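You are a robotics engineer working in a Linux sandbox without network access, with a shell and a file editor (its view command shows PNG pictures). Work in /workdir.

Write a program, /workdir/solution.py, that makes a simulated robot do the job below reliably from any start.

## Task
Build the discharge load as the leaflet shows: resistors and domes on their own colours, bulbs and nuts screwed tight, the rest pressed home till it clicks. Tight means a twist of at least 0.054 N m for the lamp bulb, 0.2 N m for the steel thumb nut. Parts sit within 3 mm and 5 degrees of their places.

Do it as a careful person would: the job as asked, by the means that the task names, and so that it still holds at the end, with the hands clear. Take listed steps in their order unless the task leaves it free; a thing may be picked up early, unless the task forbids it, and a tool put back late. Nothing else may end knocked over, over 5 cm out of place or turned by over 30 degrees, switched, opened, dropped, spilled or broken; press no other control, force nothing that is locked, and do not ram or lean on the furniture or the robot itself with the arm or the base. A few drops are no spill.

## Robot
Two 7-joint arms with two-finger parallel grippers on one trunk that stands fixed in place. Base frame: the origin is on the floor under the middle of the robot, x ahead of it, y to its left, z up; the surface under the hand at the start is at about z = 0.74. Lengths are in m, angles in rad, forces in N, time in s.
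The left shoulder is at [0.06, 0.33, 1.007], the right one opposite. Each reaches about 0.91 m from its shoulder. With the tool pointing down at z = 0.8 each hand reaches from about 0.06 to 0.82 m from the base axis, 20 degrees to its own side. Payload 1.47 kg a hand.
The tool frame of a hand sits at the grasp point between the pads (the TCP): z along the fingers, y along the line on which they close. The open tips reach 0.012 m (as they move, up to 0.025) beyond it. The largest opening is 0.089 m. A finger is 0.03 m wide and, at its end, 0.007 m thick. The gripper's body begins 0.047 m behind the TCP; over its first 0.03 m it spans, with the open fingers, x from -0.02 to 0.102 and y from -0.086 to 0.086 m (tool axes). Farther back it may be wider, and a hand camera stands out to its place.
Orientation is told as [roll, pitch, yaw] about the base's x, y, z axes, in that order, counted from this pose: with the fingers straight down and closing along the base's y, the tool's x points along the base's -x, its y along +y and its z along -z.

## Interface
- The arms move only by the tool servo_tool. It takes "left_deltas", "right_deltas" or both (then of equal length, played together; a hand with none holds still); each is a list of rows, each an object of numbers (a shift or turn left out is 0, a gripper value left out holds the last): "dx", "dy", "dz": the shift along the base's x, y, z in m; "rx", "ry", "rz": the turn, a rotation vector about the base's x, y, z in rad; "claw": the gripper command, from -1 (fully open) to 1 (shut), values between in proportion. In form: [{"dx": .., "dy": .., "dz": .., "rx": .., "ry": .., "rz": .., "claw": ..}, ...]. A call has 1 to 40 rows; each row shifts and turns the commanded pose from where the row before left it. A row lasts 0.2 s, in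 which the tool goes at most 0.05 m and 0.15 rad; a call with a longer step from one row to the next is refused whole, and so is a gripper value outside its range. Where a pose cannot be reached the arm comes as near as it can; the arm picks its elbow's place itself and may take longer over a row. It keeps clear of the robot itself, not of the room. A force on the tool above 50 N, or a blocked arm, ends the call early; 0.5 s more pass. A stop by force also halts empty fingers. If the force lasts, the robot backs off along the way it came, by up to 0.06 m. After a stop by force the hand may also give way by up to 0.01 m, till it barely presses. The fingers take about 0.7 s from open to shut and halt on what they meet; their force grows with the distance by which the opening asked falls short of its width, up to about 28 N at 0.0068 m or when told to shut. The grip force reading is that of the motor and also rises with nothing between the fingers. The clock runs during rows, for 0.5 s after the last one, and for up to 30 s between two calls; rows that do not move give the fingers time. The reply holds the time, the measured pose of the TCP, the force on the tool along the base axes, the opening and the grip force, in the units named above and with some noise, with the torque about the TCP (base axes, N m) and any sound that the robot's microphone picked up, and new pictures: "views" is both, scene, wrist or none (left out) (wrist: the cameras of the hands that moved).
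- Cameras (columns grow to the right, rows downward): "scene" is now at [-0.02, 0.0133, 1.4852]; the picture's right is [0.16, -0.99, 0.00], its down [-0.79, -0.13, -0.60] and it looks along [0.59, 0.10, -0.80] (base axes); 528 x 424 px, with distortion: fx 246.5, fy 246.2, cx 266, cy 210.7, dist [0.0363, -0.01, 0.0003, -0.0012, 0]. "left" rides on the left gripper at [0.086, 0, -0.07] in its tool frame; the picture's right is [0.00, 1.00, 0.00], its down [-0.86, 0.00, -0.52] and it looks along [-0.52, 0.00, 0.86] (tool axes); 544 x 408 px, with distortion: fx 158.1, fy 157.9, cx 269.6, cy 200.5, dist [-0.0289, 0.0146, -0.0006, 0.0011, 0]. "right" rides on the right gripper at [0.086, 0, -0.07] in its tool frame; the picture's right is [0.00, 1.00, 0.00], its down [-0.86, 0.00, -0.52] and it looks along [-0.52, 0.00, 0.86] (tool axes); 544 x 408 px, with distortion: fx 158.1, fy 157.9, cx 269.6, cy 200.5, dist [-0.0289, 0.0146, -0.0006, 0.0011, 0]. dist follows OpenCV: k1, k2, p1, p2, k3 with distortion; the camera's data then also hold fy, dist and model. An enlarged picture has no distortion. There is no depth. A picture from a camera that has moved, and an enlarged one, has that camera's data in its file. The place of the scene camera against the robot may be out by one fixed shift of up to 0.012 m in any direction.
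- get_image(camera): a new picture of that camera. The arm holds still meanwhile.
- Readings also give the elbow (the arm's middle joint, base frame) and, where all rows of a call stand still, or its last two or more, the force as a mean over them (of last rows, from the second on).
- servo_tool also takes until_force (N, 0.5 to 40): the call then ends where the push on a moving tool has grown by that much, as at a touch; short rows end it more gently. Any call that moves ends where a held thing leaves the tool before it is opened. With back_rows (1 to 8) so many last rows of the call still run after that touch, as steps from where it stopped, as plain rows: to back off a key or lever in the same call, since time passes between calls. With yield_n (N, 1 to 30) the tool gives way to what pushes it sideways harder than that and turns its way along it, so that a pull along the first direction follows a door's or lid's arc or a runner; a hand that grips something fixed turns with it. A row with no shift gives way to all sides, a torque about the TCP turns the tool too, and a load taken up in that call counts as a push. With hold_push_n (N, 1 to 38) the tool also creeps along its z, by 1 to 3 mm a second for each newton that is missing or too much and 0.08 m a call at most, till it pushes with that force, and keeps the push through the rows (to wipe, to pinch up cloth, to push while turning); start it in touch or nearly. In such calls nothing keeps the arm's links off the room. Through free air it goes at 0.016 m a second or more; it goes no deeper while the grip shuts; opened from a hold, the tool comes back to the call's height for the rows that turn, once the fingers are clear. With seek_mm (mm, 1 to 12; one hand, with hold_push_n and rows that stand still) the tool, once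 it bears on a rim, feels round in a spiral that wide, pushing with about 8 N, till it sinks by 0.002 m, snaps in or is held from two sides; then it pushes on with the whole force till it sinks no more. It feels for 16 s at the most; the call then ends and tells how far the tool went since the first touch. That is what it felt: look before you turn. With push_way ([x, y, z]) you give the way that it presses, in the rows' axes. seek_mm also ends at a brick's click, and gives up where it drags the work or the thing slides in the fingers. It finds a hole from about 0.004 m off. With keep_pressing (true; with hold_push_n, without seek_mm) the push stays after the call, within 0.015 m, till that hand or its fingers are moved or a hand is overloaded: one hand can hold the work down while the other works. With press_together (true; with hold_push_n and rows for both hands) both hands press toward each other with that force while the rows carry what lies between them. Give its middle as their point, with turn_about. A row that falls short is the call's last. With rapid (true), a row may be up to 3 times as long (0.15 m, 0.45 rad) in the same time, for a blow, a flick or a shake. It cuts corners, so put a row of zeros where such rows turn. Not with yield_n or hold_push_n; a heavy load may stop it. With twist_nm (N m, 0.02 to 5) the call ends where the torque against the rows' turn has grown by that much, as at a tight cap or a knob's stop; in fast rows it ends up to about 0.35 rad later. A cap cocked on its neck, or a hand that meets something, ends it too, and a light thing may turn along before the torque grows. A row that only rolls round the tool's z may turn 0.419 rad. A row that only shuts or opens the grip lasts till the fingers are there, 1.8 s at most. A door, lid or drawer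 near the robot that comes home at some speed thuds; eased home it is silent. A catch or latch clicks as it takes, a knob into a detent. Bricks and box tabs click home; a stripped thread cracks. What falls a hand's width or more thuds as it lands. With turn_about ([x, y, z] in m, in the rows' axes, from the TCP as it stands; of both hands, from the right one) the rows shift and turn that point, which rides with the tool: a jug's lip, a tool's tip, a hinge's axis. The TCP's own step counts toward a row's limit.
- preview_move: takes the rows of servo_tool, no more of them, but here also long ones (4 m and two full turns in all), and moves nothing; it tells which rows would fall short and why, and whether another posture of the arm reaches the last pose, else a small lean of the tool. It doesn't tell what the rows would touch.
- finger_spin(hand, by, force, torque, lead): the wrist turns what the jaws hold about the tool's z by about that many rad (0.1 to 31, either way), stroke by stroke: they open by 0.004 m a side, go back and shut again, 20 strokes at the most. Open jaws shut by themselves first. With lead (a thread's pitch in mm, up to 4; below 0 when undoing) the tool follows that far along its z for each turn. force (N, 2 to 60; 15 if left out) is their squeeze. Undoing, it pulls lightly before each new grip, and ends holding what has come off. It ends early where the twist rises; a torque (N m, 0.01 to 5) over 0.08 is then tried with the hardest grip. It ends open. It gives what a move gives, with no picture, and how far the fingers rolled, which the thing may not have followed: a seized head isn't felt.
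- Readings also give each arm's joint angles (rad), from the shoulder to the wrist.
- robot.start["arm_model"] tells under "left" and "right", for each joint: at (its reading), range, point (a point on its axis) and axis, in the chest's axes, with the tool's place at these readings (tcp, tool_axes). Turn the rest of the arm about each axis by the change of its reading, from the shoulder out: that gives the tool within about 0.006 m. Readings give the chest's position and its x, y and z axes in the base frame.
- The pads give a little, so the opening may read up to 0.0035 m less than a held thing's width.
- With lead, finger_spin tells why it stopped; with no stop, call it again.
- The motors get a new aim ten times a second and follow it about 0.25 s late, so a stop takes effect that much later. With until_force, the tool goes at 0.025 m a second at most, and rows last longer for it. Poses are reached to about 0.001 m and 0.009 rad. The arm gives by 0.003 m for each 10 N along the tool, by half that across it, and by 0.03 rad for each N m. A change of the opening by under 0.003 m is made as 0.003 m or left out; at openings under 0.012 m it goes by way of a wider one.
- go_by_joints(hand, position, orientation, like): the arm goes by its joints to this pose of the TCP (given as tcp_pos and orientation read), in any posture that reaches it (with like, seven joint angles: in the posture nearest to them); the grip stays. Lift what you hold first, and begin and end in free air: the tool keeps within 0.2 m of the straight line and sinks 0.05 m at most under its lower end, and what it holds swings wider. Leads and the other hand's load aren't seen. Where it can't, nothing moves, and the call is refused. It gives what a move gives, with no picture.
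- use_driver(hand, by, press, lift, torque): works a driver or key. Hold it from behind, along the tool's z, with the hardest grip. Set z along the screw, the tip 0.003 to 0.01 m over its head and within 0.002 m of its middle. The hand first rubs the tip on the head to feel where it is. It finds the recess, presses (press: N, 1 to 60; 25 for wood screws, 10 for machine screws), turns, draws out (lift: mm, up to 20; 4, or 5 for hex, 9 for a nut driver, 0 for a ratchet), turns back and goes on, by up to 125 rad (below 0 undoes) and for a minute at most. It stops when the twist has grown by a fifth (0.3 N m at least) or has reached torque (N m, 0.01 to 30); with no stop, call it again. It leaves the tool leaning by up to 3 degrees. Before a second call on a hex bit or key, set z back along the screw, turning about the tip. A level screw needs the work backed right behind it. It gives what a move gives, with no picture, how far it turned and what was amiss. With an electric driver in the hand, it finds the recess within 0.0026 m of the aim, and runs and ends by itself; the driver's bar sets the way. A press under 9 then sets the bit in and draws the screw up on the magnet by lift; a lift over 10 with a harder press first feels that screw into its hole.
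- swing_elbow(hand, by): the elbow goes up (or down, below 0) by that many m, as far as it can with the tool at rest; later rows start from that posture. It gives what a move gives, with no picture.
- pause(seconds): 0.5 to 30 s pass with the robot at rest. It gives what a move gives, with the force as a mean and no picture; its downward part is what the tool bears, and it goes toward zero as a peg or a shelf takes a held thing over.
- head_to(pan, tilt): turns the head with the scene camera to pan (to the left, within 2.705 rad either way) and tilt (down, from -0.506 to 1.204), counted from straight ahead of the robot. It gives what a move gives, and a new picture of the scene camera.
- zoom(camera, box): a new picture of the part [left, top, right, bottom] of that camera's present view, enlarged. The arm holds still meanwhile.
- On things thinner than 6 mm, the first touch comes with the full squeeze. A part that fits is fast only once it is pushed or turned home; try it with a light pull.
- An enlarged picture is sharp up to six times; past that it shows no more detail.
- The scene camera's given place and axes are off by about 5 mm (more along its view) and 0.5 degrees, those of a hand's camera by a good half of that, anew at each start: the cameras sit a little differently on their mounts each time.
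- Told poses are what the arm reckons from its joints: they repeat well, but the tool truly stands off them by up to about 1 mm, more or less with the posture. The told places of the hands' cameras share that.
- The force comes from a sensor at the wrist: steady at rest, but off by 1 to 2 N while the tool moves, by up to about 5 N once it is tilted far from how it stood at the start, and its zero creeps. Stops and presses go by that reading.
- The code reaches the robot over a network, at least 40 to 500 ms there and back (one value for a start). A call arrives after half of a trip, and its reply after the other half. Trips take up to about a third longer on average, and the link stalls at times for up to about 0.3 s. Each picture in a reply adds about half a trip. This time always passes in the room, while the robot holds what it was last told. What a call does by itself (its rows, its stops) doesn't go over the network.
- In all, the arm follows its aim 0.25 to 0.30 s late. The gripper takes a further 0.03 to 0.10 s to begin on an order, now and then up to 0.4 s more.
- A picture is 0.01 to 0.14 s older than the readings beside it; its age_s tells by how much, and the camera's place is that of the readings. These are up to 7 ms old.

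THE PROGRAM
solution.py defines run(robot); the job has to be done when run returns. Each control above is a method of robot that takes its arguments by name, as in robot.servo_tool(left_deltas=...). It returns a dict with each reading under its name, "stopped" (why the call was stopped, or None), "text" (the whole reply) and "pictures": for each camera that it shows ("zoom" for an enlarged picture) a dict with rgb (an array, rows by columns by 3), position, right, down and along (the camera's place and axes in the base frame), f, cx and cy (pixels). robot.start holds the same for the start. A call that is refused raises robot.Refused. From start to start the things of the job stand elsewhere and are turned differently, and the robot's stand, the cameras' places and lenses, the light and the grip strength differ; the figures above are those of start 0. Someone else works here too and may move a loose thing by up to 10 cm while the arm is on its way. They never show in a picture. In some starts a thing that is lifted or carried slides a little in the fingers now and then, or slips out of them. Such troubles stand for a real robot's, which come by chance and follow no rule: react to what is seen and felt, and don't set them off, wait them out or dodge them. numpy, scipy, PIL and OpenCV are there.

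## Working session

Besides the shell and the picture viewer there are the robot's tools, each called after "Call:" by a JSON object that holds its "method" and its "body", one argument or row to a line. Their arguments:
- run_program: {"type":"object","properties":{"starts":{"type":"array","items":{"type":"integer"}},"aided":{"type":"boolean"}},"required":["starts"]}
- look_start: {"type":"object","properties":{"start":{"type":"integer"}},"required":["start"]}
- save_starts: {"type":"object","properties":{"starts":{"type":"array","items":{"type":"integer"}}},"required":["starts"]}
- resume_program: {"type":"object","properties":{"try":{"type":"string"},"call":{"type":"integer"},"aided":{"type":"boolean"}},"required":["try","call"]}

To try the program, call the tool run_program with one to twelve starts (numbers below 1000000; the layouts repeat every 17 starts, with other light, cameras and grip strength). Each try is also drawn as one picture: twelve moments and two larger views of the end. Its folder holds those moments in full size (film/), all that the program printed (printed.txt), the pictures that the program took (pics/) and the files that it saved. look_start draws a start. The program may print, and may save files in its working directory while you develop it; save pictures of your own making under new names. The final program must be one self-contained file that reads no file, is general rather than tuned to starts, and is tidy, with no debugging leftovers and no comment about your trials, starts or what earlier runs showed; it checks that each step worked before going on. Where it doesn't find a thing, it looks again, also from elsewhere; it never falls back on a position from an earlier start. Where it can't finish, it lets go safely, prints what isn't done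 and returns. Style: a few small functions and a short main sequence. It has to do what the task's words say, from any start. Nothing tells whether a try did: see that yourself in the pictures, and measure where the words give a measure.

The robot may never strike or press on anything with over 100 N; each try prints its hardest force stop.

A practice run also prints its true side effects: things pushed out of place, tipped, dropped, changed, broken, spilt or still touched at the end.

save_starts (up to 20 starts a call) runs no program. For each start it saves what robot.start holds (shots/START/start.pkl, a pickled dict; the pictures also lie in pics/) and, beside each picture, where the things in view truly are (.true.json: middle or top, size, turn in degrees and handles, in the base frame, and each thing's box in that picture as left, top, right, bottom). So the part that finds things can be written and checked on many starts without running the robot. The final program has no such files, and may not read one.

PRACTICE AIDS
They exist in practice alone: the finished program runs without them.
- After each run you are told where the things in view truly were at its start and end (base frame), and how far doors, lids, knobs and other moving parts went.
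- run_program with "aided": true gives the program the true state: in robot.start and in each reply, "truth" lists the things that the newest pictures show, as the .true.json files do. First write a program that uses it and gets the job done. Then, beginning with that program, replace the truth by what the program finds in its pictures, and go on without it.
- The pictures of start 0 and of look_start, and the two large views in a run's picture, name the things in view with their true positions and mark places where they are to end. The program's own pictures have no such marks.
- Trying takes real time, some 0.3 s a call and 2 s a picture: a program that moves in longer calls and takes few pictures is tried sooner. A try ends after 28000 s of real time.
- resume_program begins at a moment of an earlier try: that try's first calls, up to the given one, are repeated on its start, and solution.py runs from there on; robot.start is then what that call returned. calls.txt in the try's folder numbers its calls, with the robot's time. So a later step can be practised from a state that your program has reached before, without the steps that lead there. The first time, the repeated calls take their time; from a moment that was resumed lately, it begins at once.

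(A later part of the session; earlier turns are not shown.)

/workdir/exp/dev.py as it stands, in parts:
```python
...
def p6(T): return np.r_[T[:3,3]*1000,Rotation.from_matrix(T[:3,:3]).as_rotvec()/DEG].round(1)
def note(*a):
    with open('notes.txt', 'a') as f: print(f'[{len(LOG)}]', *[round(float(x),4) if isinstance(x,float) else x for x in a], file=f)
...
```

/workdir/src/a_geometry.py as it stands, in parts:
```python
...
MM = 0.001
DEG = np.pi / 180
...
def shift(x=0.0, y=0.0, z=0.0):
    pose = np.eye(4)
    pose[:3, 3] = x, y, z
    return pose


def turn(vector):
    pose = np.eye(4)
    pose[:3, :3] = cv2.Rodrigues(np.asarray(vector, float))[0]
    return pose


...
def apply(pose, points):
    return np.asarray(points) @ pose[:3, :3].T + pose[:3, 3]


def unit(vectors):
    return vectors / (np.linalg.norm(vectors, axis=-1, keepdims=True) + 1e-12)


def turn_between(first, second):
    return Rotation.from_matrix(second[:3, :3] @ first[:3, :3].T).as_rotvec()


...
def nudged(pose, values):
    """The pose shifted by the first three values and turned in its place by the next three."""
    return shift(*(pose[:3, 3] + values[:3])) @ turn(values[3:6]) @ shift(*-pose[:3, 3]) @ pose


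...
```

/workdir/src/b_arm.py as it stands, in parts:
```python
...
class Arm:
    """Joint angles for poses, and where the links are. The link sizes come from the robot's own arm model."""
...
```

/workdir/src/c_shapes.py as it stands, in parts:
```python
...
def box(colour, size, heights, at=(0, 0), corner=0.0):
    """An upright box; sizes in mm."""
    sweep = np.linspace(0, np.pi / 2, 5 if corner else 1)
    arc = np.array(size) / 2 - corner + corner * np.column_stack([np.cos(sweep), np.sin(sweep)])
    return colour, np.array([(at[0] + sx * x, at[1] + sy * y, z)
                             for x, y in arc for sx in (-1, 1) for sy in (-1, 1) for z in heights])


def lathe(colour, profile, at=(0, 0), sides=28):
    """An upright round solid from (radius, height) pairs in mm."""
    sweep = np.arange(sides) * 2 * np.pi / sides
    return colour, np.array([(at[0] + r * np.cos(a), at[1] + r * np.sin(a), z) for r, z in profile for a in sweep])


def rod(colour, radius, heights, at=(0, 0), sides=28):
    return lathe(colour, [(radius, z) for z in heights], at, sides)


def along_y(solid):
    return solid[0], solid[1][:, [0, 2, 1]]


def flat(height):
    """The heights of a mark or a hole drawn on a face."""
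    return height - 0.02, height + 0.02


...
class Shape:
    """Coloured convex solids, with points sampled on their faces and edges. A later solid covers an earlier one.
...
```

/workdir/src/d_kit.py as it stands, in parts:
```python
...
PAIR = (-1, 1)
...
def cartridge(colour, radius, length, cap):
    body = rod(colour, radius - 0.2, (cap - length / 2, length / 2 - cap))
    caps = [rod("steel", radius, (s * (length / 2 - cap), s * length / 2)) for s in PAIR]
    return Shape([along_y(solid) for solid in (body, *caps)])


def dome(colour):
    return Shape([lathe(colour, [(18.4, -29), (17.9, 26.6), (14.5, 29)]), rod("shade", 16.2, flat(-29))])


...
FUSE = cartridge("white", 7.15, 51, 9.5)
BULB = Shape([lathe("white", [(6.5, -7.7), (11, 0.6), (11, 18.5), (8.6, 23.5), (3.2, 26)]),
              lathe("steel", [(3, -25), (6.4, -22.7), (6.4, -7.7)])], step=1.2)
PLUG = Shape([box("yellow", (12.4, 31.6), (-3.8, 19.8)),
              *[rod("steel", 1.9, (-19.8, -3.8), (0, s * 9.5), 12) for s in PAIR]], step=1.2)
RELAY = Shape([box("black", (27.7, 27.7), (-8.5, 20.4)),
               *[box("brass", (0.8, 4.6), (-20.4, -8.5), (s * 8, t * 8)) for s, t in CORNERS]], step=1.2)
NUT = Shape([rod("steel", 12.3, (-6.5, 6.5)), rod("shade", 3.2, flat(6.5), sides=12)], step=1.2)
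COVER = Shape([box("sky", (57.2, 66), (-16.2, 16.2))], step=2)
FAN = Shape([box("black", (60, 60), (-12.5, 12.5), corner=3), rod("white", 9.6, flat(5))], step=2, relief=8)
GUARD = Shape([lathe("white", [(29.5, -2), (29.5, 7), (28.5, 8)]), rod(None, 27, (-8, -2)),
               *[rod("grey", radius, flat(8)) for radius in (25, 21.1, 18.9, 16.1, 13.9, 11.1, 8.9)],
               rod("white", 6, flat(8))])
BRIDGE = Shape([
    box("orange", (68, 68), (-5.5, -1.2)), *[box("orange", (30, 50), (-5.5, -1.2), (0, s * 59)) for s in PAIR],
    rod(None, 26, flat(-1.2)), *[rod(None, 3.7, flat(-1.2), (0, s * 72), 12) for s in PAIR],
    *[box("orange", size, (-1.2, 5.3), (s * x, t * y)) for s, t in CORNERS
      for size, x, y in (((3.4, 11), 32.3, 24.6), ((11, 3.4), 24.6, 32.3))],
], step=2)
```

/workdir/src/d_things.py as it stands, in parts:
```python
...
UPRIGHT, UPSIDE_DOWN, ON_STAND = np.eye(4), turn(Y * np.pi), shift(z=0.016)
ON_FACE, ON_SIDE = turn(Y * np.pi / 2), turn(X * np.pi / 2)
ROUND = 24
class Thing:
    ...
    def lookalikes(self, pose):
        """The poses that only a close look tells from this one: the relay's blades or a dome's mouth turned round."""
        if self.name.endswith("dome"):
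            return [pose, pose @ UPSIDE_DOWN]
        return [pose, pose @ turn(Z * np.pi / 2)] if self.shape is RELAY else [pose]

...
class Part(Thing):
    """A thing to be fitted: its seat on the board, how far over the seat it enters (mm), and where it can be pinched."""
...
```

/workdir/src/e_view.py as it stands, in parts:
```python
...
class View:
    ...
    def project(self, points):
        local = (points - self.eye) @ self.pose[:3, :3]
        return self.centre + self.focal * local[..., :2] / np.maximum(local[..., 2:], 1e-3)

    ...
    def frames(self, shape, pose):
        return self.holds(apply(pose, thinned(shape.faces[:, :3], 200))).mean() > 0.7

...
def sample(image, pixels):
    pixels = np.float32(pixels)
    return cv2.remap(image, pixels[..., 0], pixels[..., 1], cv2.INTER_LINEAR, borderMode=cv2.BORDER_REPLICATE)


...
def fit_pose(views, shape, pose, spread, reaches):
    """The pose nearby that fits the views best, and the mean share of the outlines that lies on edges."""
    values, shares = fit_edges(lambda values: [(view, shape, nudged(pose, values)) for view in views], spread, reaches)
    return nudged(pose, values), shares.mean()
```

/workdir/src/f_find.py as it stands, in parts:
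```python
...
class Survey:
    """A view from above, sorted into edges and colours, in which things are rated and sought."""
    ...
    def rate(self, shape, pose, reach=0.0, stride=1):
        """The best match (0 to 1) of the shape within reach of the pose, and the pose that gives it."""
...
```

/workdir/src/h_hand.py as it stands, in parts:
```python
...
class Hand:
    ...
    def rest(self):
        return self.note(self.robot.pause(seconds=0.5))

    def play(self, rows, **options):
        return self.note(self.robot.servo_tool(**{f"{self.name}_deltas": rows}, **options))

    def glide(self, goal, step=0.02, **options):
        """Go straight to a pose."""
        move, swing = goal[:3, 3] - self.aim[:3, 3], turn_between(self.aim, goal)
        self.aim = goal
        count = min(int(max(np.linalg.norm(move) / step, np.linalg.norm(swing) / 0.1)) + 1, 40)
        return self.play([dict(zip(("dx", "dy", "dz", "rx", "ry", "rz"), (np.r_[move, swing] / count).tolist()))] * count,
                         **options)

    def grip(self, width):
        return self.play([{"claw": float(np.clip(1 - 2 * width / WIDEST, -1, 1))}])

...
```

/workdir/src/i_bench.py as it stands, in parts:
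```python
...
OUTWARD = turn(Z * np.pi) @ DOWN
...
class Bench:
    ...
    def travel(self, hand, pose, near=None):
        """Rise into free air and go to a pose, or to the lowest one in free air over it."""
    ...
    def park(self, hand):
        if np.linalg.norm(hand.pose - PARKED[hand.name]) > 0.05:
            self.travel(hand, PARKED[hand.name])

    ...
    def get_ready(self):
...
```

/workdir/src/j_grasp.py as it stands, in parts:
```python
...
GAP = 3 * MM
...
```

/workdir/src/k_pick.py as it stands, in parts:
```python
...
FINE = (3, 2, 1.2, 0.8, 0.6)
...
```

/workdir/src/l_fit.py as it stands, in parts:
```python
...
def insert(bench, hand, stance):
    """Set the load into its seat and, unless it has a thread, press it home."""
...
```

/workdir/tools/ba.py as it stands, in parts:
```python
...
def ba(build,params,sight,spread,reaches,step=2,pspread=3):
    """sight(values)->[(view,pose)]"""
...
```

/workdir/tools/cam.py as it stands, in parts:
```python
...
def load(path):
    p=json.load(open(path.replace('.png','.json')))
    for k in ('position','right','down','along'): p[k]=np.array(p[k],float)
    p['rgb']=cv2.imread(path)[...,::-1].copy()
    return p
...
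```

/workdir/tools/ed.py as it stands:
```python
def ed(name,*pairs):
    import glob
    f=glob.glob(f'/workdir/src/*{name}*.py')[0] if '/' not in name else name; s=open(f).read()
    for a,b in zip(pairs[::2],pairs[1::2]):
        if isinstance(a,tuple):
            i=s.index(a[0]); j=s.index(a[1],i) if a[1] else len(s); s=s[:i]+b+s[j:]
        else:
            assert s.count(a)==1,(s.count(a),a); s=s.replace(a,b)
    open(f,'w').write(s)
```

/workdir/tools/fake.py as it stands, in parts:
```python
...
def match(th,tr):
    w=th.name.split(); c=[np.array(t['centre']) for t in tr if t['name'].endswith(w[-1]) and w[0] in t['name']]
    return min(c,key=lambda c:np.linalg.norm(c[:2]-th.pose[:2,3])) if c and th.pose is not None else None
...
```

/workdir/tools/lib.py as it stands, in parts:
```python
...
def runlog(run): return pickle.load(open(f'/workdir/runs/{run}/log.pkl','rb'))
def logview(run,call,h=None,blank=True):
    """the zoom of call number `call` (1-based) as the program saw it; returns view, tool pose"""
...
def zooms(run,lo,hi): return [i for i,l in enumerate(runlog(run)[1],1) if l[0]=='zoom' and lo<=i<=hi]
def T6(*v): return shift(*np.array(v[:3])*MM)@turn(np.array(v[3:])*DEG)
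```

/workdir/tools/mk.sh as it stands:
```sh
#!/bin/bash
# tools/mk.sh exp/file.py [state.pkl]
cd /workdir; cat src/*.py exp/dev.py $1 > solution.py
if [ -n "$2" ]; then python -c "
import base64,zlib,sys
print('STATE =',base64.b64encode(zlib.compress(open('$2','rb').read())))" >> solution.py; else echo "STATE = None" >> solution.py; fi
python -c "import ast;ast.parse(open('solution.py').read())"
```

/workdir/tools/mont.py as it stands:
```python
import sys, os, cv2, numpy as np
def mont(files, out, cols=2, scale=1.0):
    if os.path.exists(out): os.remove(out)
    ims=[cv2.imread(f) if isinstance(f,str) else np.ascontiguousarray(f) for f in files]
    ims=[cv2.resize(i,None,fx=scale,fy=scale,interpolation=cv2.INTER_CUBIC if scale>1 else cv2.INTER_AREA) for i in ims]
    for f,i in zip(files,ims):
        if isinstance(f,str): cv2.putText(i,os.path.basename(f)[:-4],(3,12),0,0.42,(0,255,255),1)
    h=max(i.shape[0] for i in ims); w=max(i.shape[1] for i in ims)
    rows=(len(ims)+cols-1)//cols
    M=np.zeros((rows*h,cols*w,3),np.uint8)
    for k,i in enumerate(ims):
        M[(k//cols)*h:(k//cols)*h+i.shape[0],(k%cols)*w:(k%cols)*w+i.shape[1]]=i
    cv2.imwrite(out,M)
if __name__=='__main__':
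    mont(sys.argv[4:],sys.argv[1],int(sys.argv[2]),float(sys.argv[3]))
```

View /workdir/tmp/a.png

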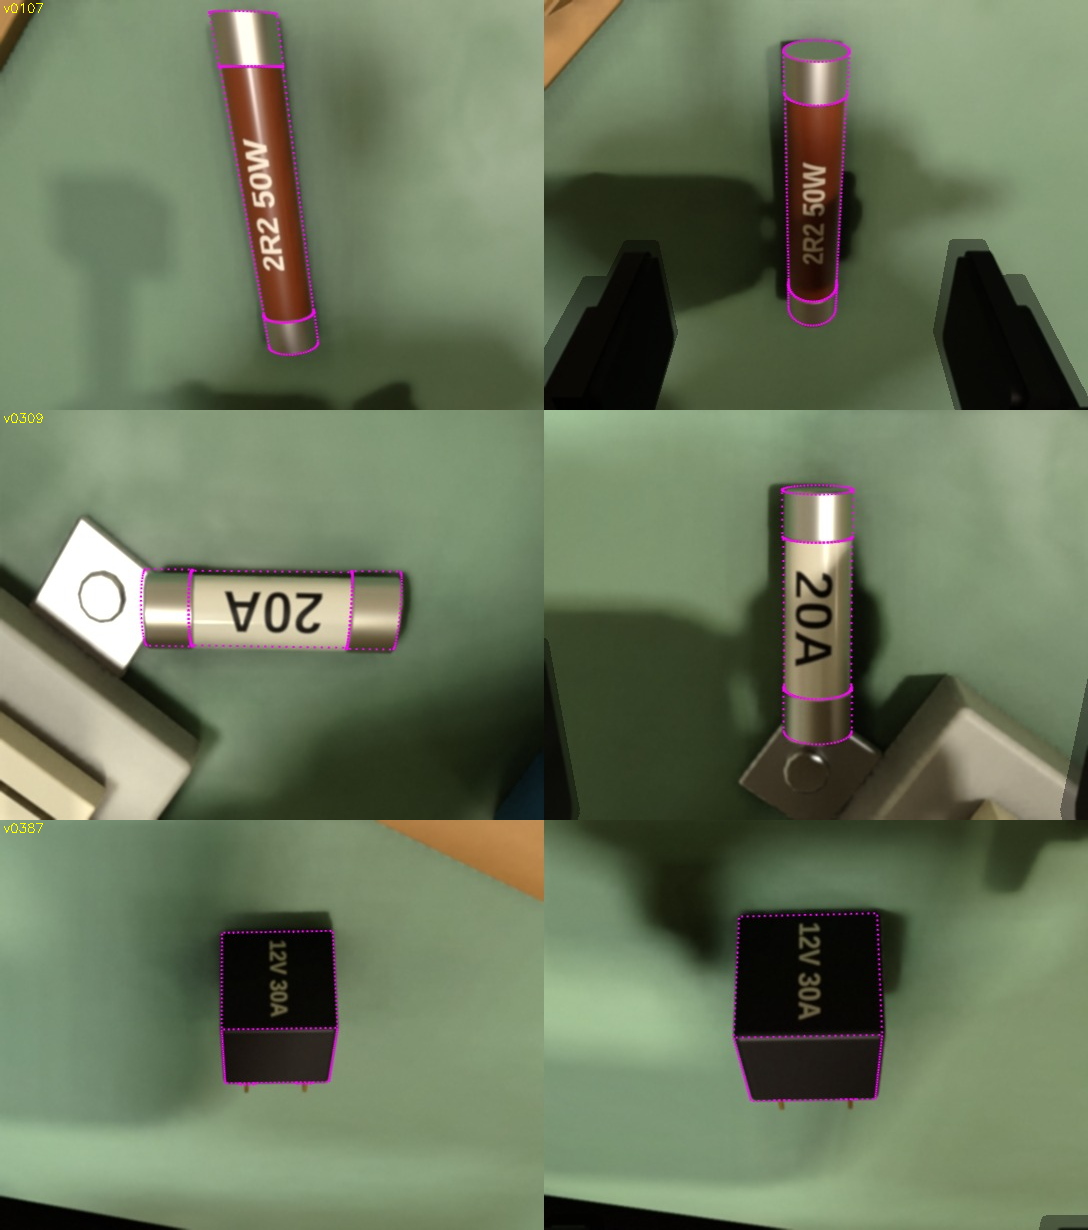

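View /workdir/tmp/b.png

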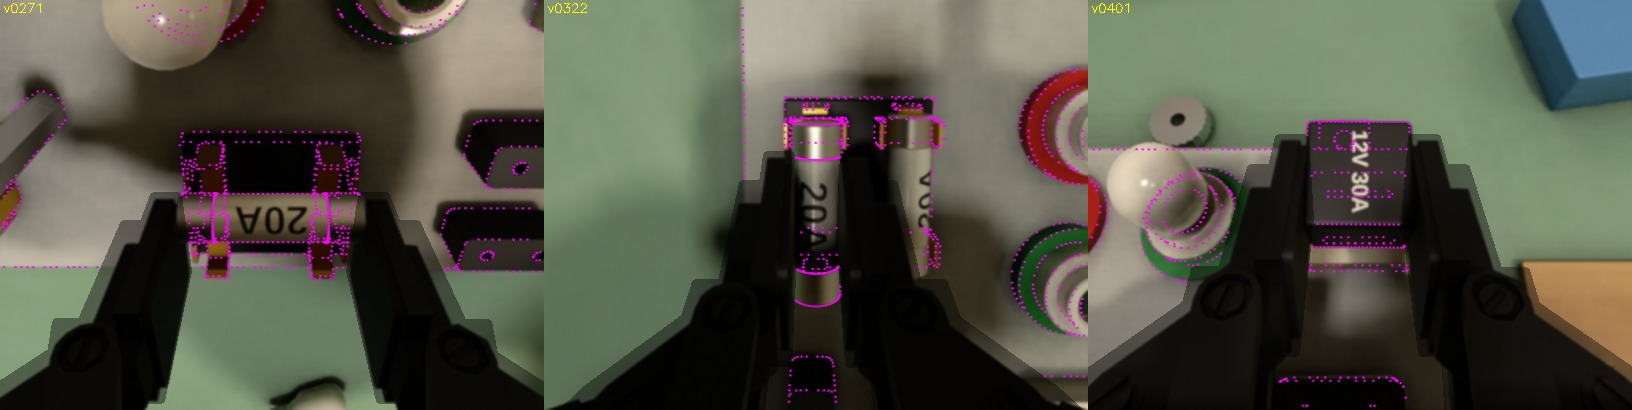

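```bash
cd /workdir && cat > tools/raw.py <<'E'
import pickle,sys
s,L=pickle.load(open(f'/workdir/runs/{sys.argv[1]}/log.pkl','rb')); h=sys.argv[2]
for i in map(int,sys.argv[3:]):
    n,kw,r,t=L[i-1]
    print(i,n,{k:((len(v),{a:round(b,4) for a,b in v[0].items() if abs(b)>5e-5}) if 'deltas' in k else v) for k,v in kw.items() if k not in('like','position','orientation')},{k.replace(h+'_',''):v for k,v in r.items() if (k.startswith(h) or k not in s and '_mean' not in k) and 'joint' not in k and 'elbow' not in k and 'so far' not in k},r.get('stopped'))
E
python tools/raw.py 010_start39 left 88 89 90 91 92; python tools/raw.py 010_start39 right 403 404 405 406 407 408 211 370
python tools/mont.py tmp/a.png 2 1 runs/009_start17/v0129.jpg runs/010_start39/v0420.jpg runs/010_start39/v0414.jpg runs/009_start17/v0138.jpg
```

```text
88 servo_tool {'left_deltas': (10, {'dz': -0.0019}), 'until_force': 4} {'tcp_pos': [0.6367, 0.1728, 0.8052], 'orientation': [-0.004, 0.007, 1.569], 'ft_force': [-0.2, -0.2, -0.3], 'torque': [-0.03, -0.03, 0.04], 'width': 0.0181, 'grip_force': 27.5, 'stopped in row 8 (left hand)': "the force on the tool changed by as much as was asked; the commanded pose now lies on the row's line, as far along as the tool got"} stopped in row 8 (left hand): the force on the tool changed by as much as was asked; the commanded pose now lies on the row's line, as far along as the tool got
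89 servo_tool {'left_deltas': (15, {}), 'hold_push_n': 38, 'push_way': [0, 0, -1]} {'tcp_pos': [0.6372, 0.1718, 0.7973], 'orientation': [-0.005, 0.007, 1.567], 'ft_force': [-21.6, 4.9, 37.8], 'mean force': [-17.69, 3.89, 30.55], 'torque': [0.13, 0.52, 0.03], 'width': 0.0181, 'grip_force': 28.3, 'heard': 'snap'} None
90 servo_tool {'left_deltas': (1, {'claw': 0.4584})} {'tcp_pos': [0.6369, 0.1719, 0.797], 'orientation': [-0.002, 0.007, 1.569], 'ft_force': [-0.2, -0.1, 0.2], 'mean force': [-0.22, -0.3, 0.35], 'torque': [0.01, -0.02, 0.01], 'width': 0.0243, 'grip_force': 0.1} None
91 servo_tool {'left_deltas': (6, {'dz': 0.0084, 'ry': 0.0005, 'rz': 0.0003})} {'tcp_pos': [0.6363, 0.1727, 0.8249], 'orientation': [-0.002, 0.007, 1.567], 'ft_force': [-0.1, -0.2, 0.2], 'torque': [0.04, -0.02, 0.0], 'width': 0.0243, 'grip_force': 0.0} None
92 pause {'seconds': 0.5} {'tcp_pos': [0.6364, 0.1729, 0.8249], 'orientation': [-0.002, 0.007, 1.569], 'ft_force': [0.0, 0.1, 0.2], 'mean force': [-0.08, -0.16, 0.16], 'torque': [0.0, 0.0, 0.01], 'width': 0.0243, 'grip_force': 0.1} None
403 servo_tool {'right_deltas': (11, {'dz': -0.0018}), 'until_force': 4} {'tcp_pos': [0.6269, -0.069, 0.814], 'orientation': [-0.002, 1.059, -3.14], 'ft_force': [0.0, 0.7, -0.4], 'torque': [-0.04, -0.1, -0.13], 'width': 0.0281, 'grip_force': 27.7, 'stopped in row 8 (right hand)': "the force on the tool changed by as much as was asked; the commanded pose now lies on the row's line, as far along as the tool got"} stopped in row 8 (right hand): the force on the tool changed by as much as was asked; the commanded pose now lies on the row's line, as far along as the tool got
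404 servo_tool {'right_deltas': (15, {}), 'hold_push_n': 38, 'push_way': [0, 0, -1]} {'tcp_pos': [0.6305, -0.0684, 0.8075], 'orientation': [-0.016, 1.115, 3.124], 'ft_force': [-9.1, -3.5, 35.6], 'mean force': [-8.31, -2.88, 29.9], 'torque': [-0.26, -0.56, -0.21], 'width': 0.0281, 'grip_force': 27.6} None
405 servo_tool {'right_deltas': (1, {'claw': 0.2337})} {'tcp_pos': [0.6305, -0.0686, 0.7997], 'orientation': [0.017, 1.094, -3.138], 'ft_force': [-4.9, -0.1, 25.0], 'mean force': [-4.77, -1.4, 26.82], 'torque': [-0.53, -0.38, -0.47], 'width': 0.0343, 'grip_force': 12.0} None
406 servo_tool {'right_deltas': (7, {'dz': 0.01})} {'tcp_pos': [0.6282, -0.0689, 0.7995], 'orientation': [0.009, 1.068, -3.137], 'ft_force': [0.4, 0.5, 0.5], 'torque': [-0.3, -0.03, -0.41], 'width': 0.034, 'grip_force': 12.9, 'stopped in row 2 (right hand)': 'the held thing left the tool; the commanded pose is now the measured one'} stopped in row 2 (right hand): the held thing left the tool; the commanded pose is now the measured one
407 servo_tool {'right_deltas': (1, {'claw': 0.7371})} {'tcp_pos': [0.6283, -0.0689, 0.7995], 'orientation': [0.009, 1.07, -3.137], 'ft_force': [0.5, -1.0, -0.4], 'mean force': [0.38, 0.42, -0.13], 'torque': [-0.28, -0.02, -0.15], 'width': 0.034, 'grip_force': 27.8} None
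408 servo_tool {'right_deltas': (8, {'dz': 0.0088, 'ry': -0.0002})} {'tcp_pos': [0.6285, -0.0696, 0.8698], 'orientation': [0.01, 1.072, -3.133], 'ft_force': [-0.2, 0.4, -1.2], 'torque': [-0.01, -0.11, -0.11], 'width': 0.0281, 'grip_force': 26.3} None
211 finger_spin {'hand': 'right', 'by': 31, 'torque': 0.075, 'lead': 2.8} {'tcp_pos': [0.6472, 0.0448, 0.8221], 'orientation': [0.003, -0.006, 0.853], 'ft_force': [0.4, 0.1, -0.5], 'mean force': [0.38, 0.03, -0.55], 'torque': [-0.01, 0.05, 0.0], 'width': 0.0324, 'grip_force': 0.0, 'fingers rolled': 18.5, 'strokes': 7} None
370 finger_spin {'hand': 'right', 'by': 31, 'torque': 0.075, 'lead': 2.8} {'tcp_pos': [0.6479, -0.0114, 0.8249], 'orientation': [0.004, -0.003, 1.709], 'ft_force': [0.0, -0.1, -0.4], 'mean force': [-0.07, -0.14, -0.36], 'torque': [0.02, 0.0, -0.02], 'width': 0.0324, 'grip_force': 0.1, 'fingers rolled': 17.785, 'strokes': 8} the twist at the wrist rose to the torque asked for
```

View /workdir/tmp/a.png

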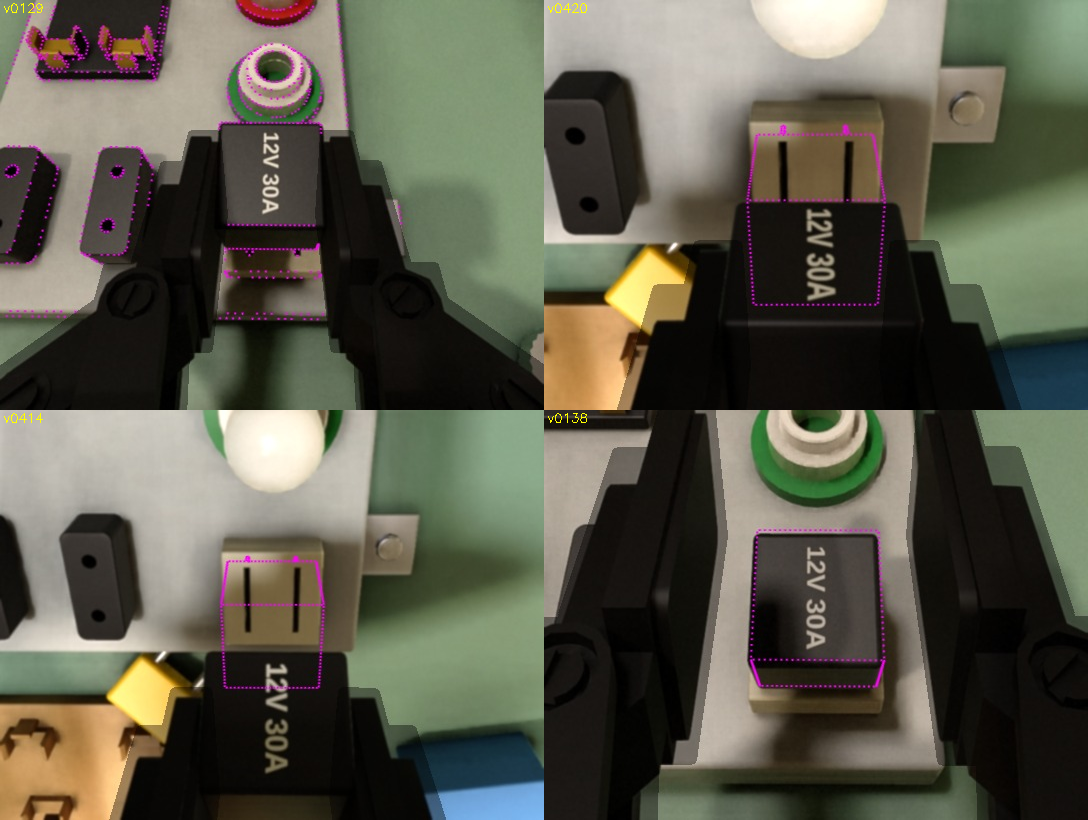

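```bash
cd /workdir && ls runs/010_start34/state* | head -2; cat > exp/e5.py <<'E'
def main(robot):
    b = Bench(robot); b.get_ready(); data=[]
    for h in b.hands: b.park(h)
    for hand in b.hands:
        hand.grip(0)
        spot = apply(b.board.pose, (-0.05, 0.0, 0.022))
        for yaw, tilt in ((0,0),(90,0),(0,45),(0,-30),(-70 if hand.name=='left' else 70,40)):
            tool = shift(*spot) @ turn(Z*yaw*DEG) @ turn(-Y*tilt*DEG) @ OUTWARD @ shift(z=-0.025)
            try: b.travel(hand, tool)
            except Trouble as e: note(e); continue
            hand.glide(shift(z=-0.004)@tool, 0.004, until_force=4)
            hand.glide(shift(z=0.004)@hand.aim); hand.rest()
            p0, w0, a0 = hand.pose, np.r_[hand.force, hand.torque], np.zeros(3)
            r = unit((spot-hand.arm.shoulder)*(1,1,0)); s = np.cross(Z, r)
            for d in (-0.010*Z-0.002*r, -0.016*Z-0.006*r, -0.016*Z-0.009*r, -0.016*Z-0.003*r, -0.016*Z-0.006*r+0.003*s, 0*Z):
                hand.play([dict(zip(('dx','dy','dz'),((d-a0)/3).tolist()))]*3+[{}]*2); a0=d
                W=np.r_[hand.force, hand.torque]-w0; e=np.r_[(hand.pose-p0)[:3,3]-d, turn_between(p0,hand.pose)]
                note(hand.name, yaw, tilt, d*1000, W, e[:3]*1000, e[3:]/DEG); data.append((hand.name, hand.posture, hand.pose, W, e))
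        b.park(hand)
    pickle.dump(data, open('data.pkl','wb'))
E
tools/mk.sh exp/e5.py $(ls runs/010_start34/state* | head -1)
```

```text
runs/010_start34/state0061.pkl
runs/010_start34/state0097.pkl
```

Call:
{"method": "resume_program", "body": {
  "try": "010_start34",
  "call": 2
}}

```text
start 34: the program ran to its end; ended at 237 s after 127 calls; force stops 0; side effects: none; picture: runs/011_start34/film.png
truly, at the start (base frame, m): fan bridge middle [0.705, 0.384, 0.761], turned -73.0 degrees; green power resistor middle [0.469, 0.224, 0.749], turned 100.0 degrees; brown power resistor middle [0.422, 0.37, 0.749], turned 23.0 degrees; blue power resistor middle [0.431, 0.445, 0.749], turned 170.0 degrees; cooling fan middle [0.539, 0.605, 0.752], turned -41.0 degrees; fan guard middle [0.678, 0.549, 0.748], turned 71.0 degrees; cartridge fuse middle [0.46, 0.029, 0.747], turned -169.0 degrees; lamp bulb middle [0.406, -0.041, 0.751], turned -87.0 degrees; red lamp dome middle [0.709, -0.192, 0.758], turned -90.0 degrees; link plug middle [0.329, -0.008, 0.746], turned -34.0 degrees; steel thumb nut middle [0.746, -0.062, 0.746], turned -144.0 degrees; cartridge fuse middle [0.488, -0.06, 0.747], turned 38.0 degrees; lamp bulb middle [0.891, -0.184, 0.751], turned -157.0 degrees; green lamp dome middle [0.452, -0.313, 0.758], turned -88.0 degrees; link plug middle [0.424, -0.138, 0.746], turned 75.0 degrees; steel thumb nut middle [0.623, -0.36, 0.746], turned -1.0 degrees
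truly, at the end (base frame, m): fan bridge middle [0.705, 0.384, 0.761], turned -73.0 degrees; green power resistor middle [0.469, 0.224, 0.749], turned 100.0 degrees; brown power resistor middle [0.422, 0.37, 0.749], turned 23.0 degrees; blue power resistor middle [0.431, 0.445, 0.749], turned 170.0 degrees; cooling fan middle [0.539, 0.605, 0.752], turned -41.0 degrees; fan guard middle [0.678, 0.549, 0.748], turned 71.0 degrees; cartridge fuse middle [0.46, 0.029, 0.747], turned -169.0 degrees; lamp bulb middle [0.406, -0.041, 0.751], turned -87.0 degrees; red lamp dome middle [0.709, -0.192, 0.758], turned -90.0 degrees; link plug middle [0.329, -0.008, 0.746], turned -34.0 degrees; steel thumb nut middle [0.746, -0.062, 0.746], turned -144.0 degrees; cartridge fuse middle [0.488, -0.06, 0.747], turned 38.0 degrees; lamp bulb middle [0.891, -0.184, 0.751], turned -157.0 degrees; green lamp dome middle [0.452, -0.313, 0.758], turned -88.0 degrees; link plug middle [0.424, -0.138, 0.746], turned 75.0 degrees; steel thumb nut middle [0.623, -0.36, 0.746], turned -1.0 degrees
```

```bash
cd /workdir && head -20 runs/011_start34/notes.txt | cut -c1-170; cat > tmp/t.py <<'E'
exec(open('/workdir/tools/lib.py').read())
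s,L=runlog('010_start34'); D=pickle.load(open('runs/011_start34/data.pkl','rb'))
A=[];B=[];R=[]
for h,q,T,W,e in D:
    arm=Arm(s['arm_model'][h],np.array(s['chest position'])); F=arm.frames([q])[0]
    ax=np.array([f[:3,:3]@a for f,a in zip(F,arm.axes)]); pt=np.array([apply(f,p) for f,p in zip(F,arm.points)])
    J=np.hstack([np.cross(ax,T[:3,3]-pt),ax]).T; w=np.array([1,1,1,.1,.1,.1])
    A.append(J*(J.T@W)*w[:,None]); B.append(e*w)
    r=unit((T[:3,3]-arm.shoulder)*(1,1,0)); M=np.array([r,np.cross(Z,r),Z]); R.append(np.r_[M@W[:3],M@e[:3]*1000])
from scipy.optimize import nnls
c,res=nnls(np.vstack(A),np.hstack(B)); print(1/c,res/np.sqrt(len(A)*6)*1000)
R=np.array(R)
for k in range(0,len(R),6):
    X_=np.c_[R[k:k+6,:3],np.ones(6)]; print(np.linalg.lstsq(X_,R[k:k+6,3:],rcond=None)[0][:3].ravel())
E
python tmp/t.py
```

```text
[2] lost ['stand']
[12] left 0 0 [ -1.8615   0.7313 -10.    ] [-3.1   0.9  10.5   0.03  0.11  0.  ] [ 1.5615 -0.4313  6.8   ] [ 0.0002 -0.1146  0.    ]
[13] left 0 0 [ -5.5845   2.1939 -16.    ] [ 0.5   0.1  17.5   0.01  0.22 -0.02] [ 5.1845 -1.7939 12.8   ] [-0.2857 -0.5161 -0.0007]
[14] left 0 0 [ -8.3768   3.2908 -16.    ] [ 3.3  -1.1  17.1   0.01  0.12 -0.02] [ 7.7768 -2.8908 12.9   ] [-0.3996 -0.9174 -0.0024]
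[15] left 0 0 [ -2.7923   1.0969 -16.    ] [-6.    1.6  20.5   0.07  0.28  0.02] [ 2.4923 -0.7969 12.7   ] [-0.0569 -0.2293  0.    ]
[16] left 0 0 [ -4.4876   4.9861 -16.    ] [-1.2  -3.5  17.5  -0.06  0.25  0.09] [ 4.0876 -4.4861 12.8   ] [-0.4579 -0.4016 -0.058 ]
[17] left 0 0 [0. 0. 0.] [-0.1  -0.1  -0.1   0.02 -0.02  0.  ] [ 0.6  0.8 -0.1] [ 0.1147 -0.1145 -0.068 ]
[23] left 90 0 [ -1.8615   0.7313 -10.    ] [-4.2   2.1  11.2   0.06  0.08  0.01] [ 1.0615 -0.0313  5.8   ] [ 0.0004 -0.1146 -0.    ]
[24] left 90 0 [ -5.5845   2.1939 -16.    ] [-3.    1.4  18.8   0.14  0.1   0.03] [ 4.5845 -1.4939 11.8   ] [-0.1127 -0.5733 -0.0567]
[25] left 90 0 [ -8.3768   3.2908 -16.    ] [ 2.   -1.4  16.    0.12 -0.04  0.04] [ 7.1768 -2.4908 11.8   ] [-0.1682 -0.9747  0.0015]
[26] left 90 0 [ -2.7923   1.0969 -16.    ] [-9.    3.2  22.    0.11  0.19  0.  ] [ 1.9923 -0.3969 11.7   ] [ 0.0006 -0.1719 -0.0573]
[27] left 90 0 [ -4.4876   4.9861 -16.    ] [-4.7  -2.4  18.8   0.12  0.13  0.11] [ 3.4876 -4.2861 11.8   ] [-0.2277 -0.5163 -0.1136]
[28] left 90 0 [0. 0. 0.] [ 0.   -0.2   0.1   0.03  0.    0.  ] [ 0.   0.8 -0.4] [-0.0002  0.0573 -0.    ]
[37] left 0 45 [ -1.8615   0.7313 -10.    ] [-2.5   1.5  11.4   0.07 -0.02  0.01] [ 0.4615 -0.0313  6.2   ] [-0.0395 -0.5157  0.199 ]
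[38] left 0 45 [ -5.5845   2.1939 -16.    ] [ 0.    0.9  19.6   0.07 -0.14  0.  ] [ 3.7845 -1.3939 12.1   ] [-0.3146 -1.3191  0.1979]
[39] left 0 45 [ -8.3768   3.2908 -16.    ] [ 5.2  -2.1  16.6   0.   -0.27  0.03] [ 6.4768 -2.5908 12.2   ] [-0.5491 -1.7216  0.0643]
[40] left 0 45 [ -2.7923   1.0969 -16.    ] [-5.7   2.2  21.9   0.1   0.    0.01] [ 1.2923 -0.5969 12.3   ] [-0.1981 -0.9745  0.1498]
[41] left 0 45 [ -4.4876   4.9861 -16.    ] [-1.9  -2.9  19.7  -0.02 -0.08  0.05] [ 2.8876 -4.2861 12.3   ] [-0.5543 -1.206   0.0668]
[42] left 0 45 [0. 0. 0.] [-0.1  -0.4   0.1   0.05  0.01  0.04] [-0.2  0.1  0.5] [0. 0. 0.]
[51] left 0 -30 [ -1.8615   0.7313 -10.    ] [-2.2   0.9  10.3   0.09 -0.47  0.  ] [ 2.4615 -0.7313  5.5   ] [-0.0017 -1.0886  0.    ]
[ 772.17  519.39 1103.15 2470.62 1852.28  549.46   25.78] 0.8993689851948237
[ 0.66 -0.08  0.28  0.09  0.76 -0.08  0.3  -0.04  0.71]
[ 0.67  0.02  0.37 -0.02  0.75 -0.03  0.4  -0.01  0.72]
[ 0.59 -0.    0.28 -0.1   0.75 -0.05  0.24 -0.02  0.62]
[ 0.43 -0.01  0.25  0.11  0.7   0.07  0.39 -0.    0.67]
[ 0.57  0.05  0.28 -0.1   1.11  0.04  0.27  0.08  0.61]
[ 0.48 -0.    0.28 -0.09  0.99 -0.08  0.3   0.02  0.88]
[ 0.53 -0.03  0.37  0.04  1.06 -0.04  0.31  0.01  0.91]
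[0.52 0.   0.33 0.09 1.58 0.05 0.35 0.09 0.84]
[ 0.56  0.02  0.33 -0.12  1.38 -0.05  0.28 -0.04  0.79]
```

```bash
cd /workdir
cat > tmp/t.py <<'E'
import sys,re; sys.path.insert(0,'/workdir/tools')
from ba import *
def cases(name,runs=('010_start34','010_start39','010_start42','009_start17')):
    out=[]
    for run in runs:
        for l in open(f'runs/{run}/notes.txt'):
            m=re.match(r'\[(\d+)\] refined (.*?) \[(.*?)\]',l)
            if m and m[2].endswith(name):
                c=int(m[1]); z=zooms(run,c-9,c)
                if len(z)>=4: out.append(([logview(run,z[-3])[0],logview(run,z[-1])[0]],T6(*map(float,m[3].split()))))
    return out
def go(name,build,p):
    C=cases(name)[:8]; print(name,len(C))
    p,x=ba(build,p,lambda v:[(w,nudged(T,v[6*k:6*k+6])) for k,(vs,T) in enumerate(C) for w in vs],([2*MM]*3+[3*DEG]*3)*len(C),(1.5,1,.8,.6,.5,.5))
    print([round(nudged(T,x[6*k:6*k+6])[2,3]*1000,1) for k,(vs,T) in enumerate(C)]); return C
def cart(p): return [along_y(s) for s in (rod('white',p.rb,(-p.c,p.c)),rod('steel',p.r,(p.c,p.L)),rod('steel',p.r,(-p.c,-p.L)))]
go('fuse',cart,dict(rb=6.95,r=7.15,c=16,L=25.5))
go('resistor',cart,dict(rb=8.8,r=9,c=37.7,L=50))
go('bulb',lambda p:[lathe('white',[(p.r0,p.z0),(p.r1,p.z1),(p.r2,p.z2),(p.r3,23.5),(3.2,p.z4)]),lathe('steel',[(3,p.z5),(p.r6,p.z6),(p.r6,p.z0)])],dict(r0=6.5,z0=-7.7,r1=11,z1=.6,r2=11,z2=18.5,r3=8.6,z4=26,z5=-25,r6=6.4,z6=-22.7))
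C=cases('relay'); ims=[]
for vs,T in C:
    g=np.mgrid[-16:16:0.1,-16:16:0.1]; P=apply(T,np.dstack([g[0],g[1],np.full(g[0].shape,20.4)])*MM)
    for v in vs: ims.append(np.clip(sample(v.rgb,v.project(P)),0,255).astype(np.uint8)[...,::-1])
mont(ims,'tmp/a.png',4)
E
python tmp/t.py; python tools/raw.py 010_start34 left 180 181 182 183 184 | cut -c1-420;  python tools/mont.py tmp/b.png 1 1 runs/010_start34/v0179.jpg
```

```text
fuse 6
rb=6.70 r=6.99 c=15.54 L=25.14
shares [0.73 0.77 0.74 0.61 0.82 0.76 0.8  0.8  0.8  0.71 0.67 0.74]
[np.float64(746.6), np.float64(746.9), np.float64(746.7), np.float64(748.9), np.float64(749.2), np.float64(749.8)]
resistor 8
rb=8.58 r=8.82 c=37.06 L=49.90
shares [0.78 0.72 0.68 0.72 0.64 0.68 0.58 0.55 0.7  0.66 0.66 0.75 0.76 0.83 0.68 0.77]
[np.float64(748.9), np.float64(748.9), np.float64(748.5), np.float64(749.1), np.float64(748.9), np.float64(748.7), np.float64(749.1), np.float64(748.7)]
bulb 7
r0=6.69 z0=-7.50 r1=11.02 z1=1.03 r2=10.99 z2=18.15 r3=9.32 z4=26.63 z5=-23.57 r6=6.72 z6=-22.36
shares [0.8  0.74 0.82 0.77 0.81 0.72 0.92 0.88 0.79 0.76 0.88 0.83 0.86 0.84]
[np.float64(750.9), np.float64(750.7), np.float64(752.2), np.float64(751.3), np.float64(750.3), np.float64(752.0), np.float64(750.0)]
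180 servo_tool {'left_deltas': (1, {'claw': 0.4652})} {'tcp_pos': [0.5103, 0.3302, 0.8162], 'orientation': [0.0, -0.014, 3.136], 'ft_force': [-0.2, 0.2, 0.4], 'mean force': [-0.26, 0.17, 0.5], 'torque': [-0.03, -0.03, 0.0], 'width': 0.0238, 'grip_force': 0.1} None
181 servo_tool {'left_deltas': (1, {'dx': -0.0003, 'dz': -0.0187, 'rx': -0.0002, 'ry': -0.0215, 'rz': -0.0008}), 'until_force': 8} {'tcp_pos': [0.5098, 0.3302, 0.798], 'orientation': [0.0, 0.007, 3.136], 'ft_force': [-0.2, 0.1, 0.5], 'torque': [-0.02, -0.03, 0.0], 'width': 0.0238, 'grip_force': 0.0} None
182 servo_tool {'left_deltas': (7, {'dz': -0.0044}), 'until_force': 6} {'tcp_pos': [0.5103, 0.3304, 0.767], 'orientation': [0.0, 0.007, 3.136], 'ft_force': [-0.3, 0.2, 0.6], 'torque': [-0.03, -0.05, 0.01], 'width': 0.0238, 'grip_force': 0.1} None
183 servo_tool {'left_deltas': (1, {'claw': 1.0})} {'tcp_pos': [0.51, 0.3309, 0.7671], 'orientation': [-0.002, 0.007, 3.138], 'ft_force': [-0.8, 1.9, 1.0], 'mean force': [-0.54, 1.14, 0.83], 'torque': [0.01, -0.04, 0.07], 'width': 0.0182, 'grip_force': 28.1} None
184 servo_tool {'left_deltas': (6, {'dy': 0.0001, 'dz': 0.0098, 'rx': 0.0003, 'ry': -0.0001, 'rz': 0.0008})} {'tcp_pos': [0.5101, 0.331, 0.8258], 'orientation': [0.0, 0.007, 3.136], 'ft_force': [-0.5, 0.0, 0.5], 'torque': [0.0, -0.07, 0.0], 'width': 0.0, 'grip_force': 23.0, 'stopped in row 6 (left hand)': 'the held thing left the tool; the commanded pose is now the measured one'} stopped in row 6 (left hand): the hel
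```

View /workdir/tmp/a.png

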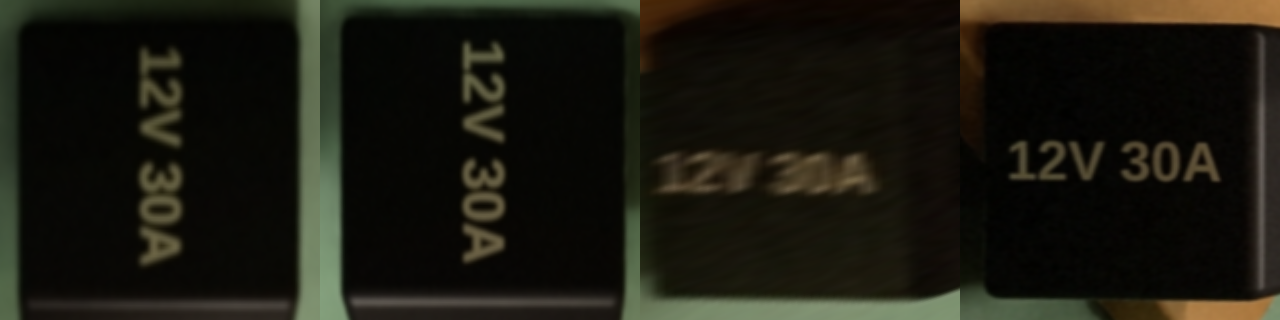

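View /workdir/tmp/b.png

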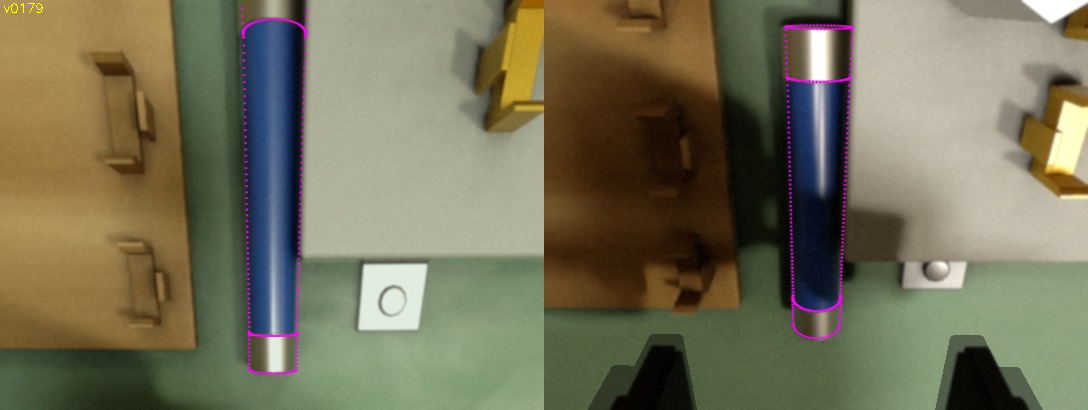

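```bash
cd /workdir && python - <<'E'
import sys; sys.path.insert(0,'tools')
from ed import ed
ed('d_kit','rod(colour, radius - 0.2, (cap - length / 2, length / 2 - cap))','rod(colour, radius - 0.3, (1 - length / 2, length / 2 - 1))',
 'cartridge("white", 7.15, 51, 9.5)','cartridge("white", 7.05, 50.6, 9.7)',
 '[(6.5, -7.7), (11, 0.6), (11, 18.5), (8.6, 23.5), (3.2, 26)]','[(6.7, -7.5), (11, 1), (11, 17.5), (9.9, 22), (7, 25), (2.5, 26.4)]',
 '[(3, -25), (6.4, -22.7), (6.4, -7.7)]','[(2.5, -25), (6.6, -22.3), (6.6, -7.5)]',
 'RELAY = Shape([box("black", (27.7, 27.7), (-8.5, 20.4)),','RELAY = Shape([box("black", (27.7, 27.7), (-8.5, 20.4)), box("steel", (4, 22), flat(20.4)),')
ed('d_things',('Pinch =',None),'''GAP = 3 * MM
Pinch = collections.namedtuple("Pinch", "frame width patch gap")
Thread = collections.namedtuple("Thread", "pitch torque")


def pinch(axis, width, size, at=(0, 0, 0)):
    """Jaws closing along an axis of a part, on two patches of this size around this place (mm)."""
    frame = shift(*np.multiply(at, MM)) @ turn(np.cross(Y, axis) * np.pi / 2)
    patch = [(u * size[0], 0, v * size[1]) for u in np.linspace(-0.5, 0.5, 15) for v in np.linspace(-0.5, 0.5, 15)]
    return Pinch(frame, width * MM, np.unique(patch, axis=0) * MM, GAP)


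def endwise(width, size):
    return [pinch(Z, width, size), pinch(-Z, width, size)]


def leaflet_steps():
    """The parts, grouped into the leaflet's steps."""
    resistors = [Part(f"{colour} resistor", (x, 85.1, 39), 11, [pinch(X, 18, (96, 0))],
                      cartridge(colour, 8.9, 100, 12.9), ROUND, [UPRIGHT], Y)
                 for colour, x in (("green", 34), ("brown", 0), ("blue", -34))]
    bulbs = [Part("bulb", (44, y, 54), 16,
                  [pinch(Y, 22, (0, 17), 9.5 * Z), pinch(Y, 13.5, (0, 12), -16 * Z), *endwise(52, (3, 3))],
                  BULB, ROUND, [ON_FACE], thread=Thread(2.8, 0.075)) for y in (-42, -98)]
    fuses = [Part("fuse", (x, -62, 40.2), 9, [pinch(X, 14.1, (48, 0)), pinch(Y, 51, (9, 9))], FUSE, ROUND, [UPRIGHT], Y)
             for x in (-19, -49)]
    relay = Part("relay", (44, -156, 43.5), 11, [pinch(axis, 28, (26, 27), 6 * Z) for axis in (X, Y)] + endwise(41, (2, 2)),
                 RELAY, 2, [ON_FACE, ON_SIDE])
    plugs = [Part("link plug", (x, -150, 43.2), 16.5,
                  [pinch(Y, 32, (11, 22), 8 * Z), pinch(X, 12.6, (30, 22), 8 * Z), *endwise(40, (3, 3))],
                  PLUG, 2, [ON_FACE]) for x in (-12, -50)]
    domes = [Part(f"{colour} dome", (44, y, 57), 52, [pinch(Y, 36.8, (0, 50)), *endwise(58, (3, 3))],
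                  dome(colour), ROUND, [UPRIGHT, ON_FACE]) for colour, y in (("red", -42), ("green", -98))]
    cover = Part("fuse cover", (-34, -62, 38.3), 26, [pinch(X, 57.5, (62, 30)), pinch(Y, 67, (54, 30))], COVER, 2)
    bridge = Part("fan bridge", (0, 85.1, 72.5), 19,
                  [pinch(X, 68, (60, 4), -3.4 * Z), *[pinch(X, 30, (40, 4), (0, s * 59, -3.4)) for s in PAIR]],
                  BRIDGE, 2, [ON_STAND])
    nuts = [Part("thumb nut", (0, y, 77.5), 16, [pinch(Y, 24.6, (0, 12))], NUT, ROUND, thread=Thread(1.0, 0.3))
            for y in (13, 157.2)]
    fan = Part("fan", (0, 85.1, 83.5), 7, [pinch(Y, 60, (52, 24))], FAN, 4)
    guard = Part("fan guard", (0, 85.1, 98), 6, [pinch(Y, 59, (0, 9), 3 * Z)], GUARD, ROUND)
    return [resistors, bulbs + fuses, [relay, *plugs], [*domes, cover], [bridge], nuts, [fan], [guard]]
''')
E
cat > tools/cases.py <<'E'
import sys,re; sys.path.insert(0,'/workdir/tools')
from ba import *
def cases(name,runs):
    out=[]
    for run in runs:
        for l in open(f'/workdir/runs/{run}/notes.txt'):
            m=re.match(r'\[(\d+)\] refined (.*?) \[(.*?)\]',l)
            if m and m[2].endswith(name):
                c=int(m[1]); z=zooms(run,c-9,c)
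                if len(z)>=4: out.append(([logview(run,z[-3])[0],logview(run,z[-1])[0]],T6(*map(float,m[3].split()))))
    return out
PARTS={p.name:p for s in leaflet_steps() for p in s}
E
cat > tmp/t.py <<'E'
exec(open('/workdir/tools/cases.py').read())
for name in ('relay','red dome'):
    part=PARTS[name]
    for vs,T in cases(name,('010_start39','009_start17')):
        for g in part.lookalikes(T):
            p,s=fit_pose(vs,part.shape,g,[2*MM]*3+[3*DEG]*3,FINE)
            print(name,p6(p),round(s,3),[round(Survey(v).rate(part.shape,p)[0],3) for v in vs])
E
python tmp/t.py
```

```text
relay [ 431.13 -214.75  752.41 -108.9   -33.14 -107.57] 0.569 [np.float32(0.48), np.float32(0.497)]
relay [ 431.02 -214.86  752.35  -82.84   44.14  -43.72] 0.634 [np.float32(0.727), np.float32(0.606)]
relay [ 626.75 -117.77  762.96   85.32   33.98   34.47] 0.663 [np.float32(0.499), np.float32(0.629)]
relay [ 626.71 -117.77  762.83   99.79  -43.13  100.65] 0.573 [np.float32(0.356), np.float32(0.502)]
red dome [ 709.1  -190.52  760.38  -59.62   78.32   82.76] 0.713 [np.float32(0.72), np.float32(0.51)]
red dome [ 709.2  -192.88  759.51   75.54  -57.71   57.47] 0.749 [np.float32(0.835), np.float32(0.758)]
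```

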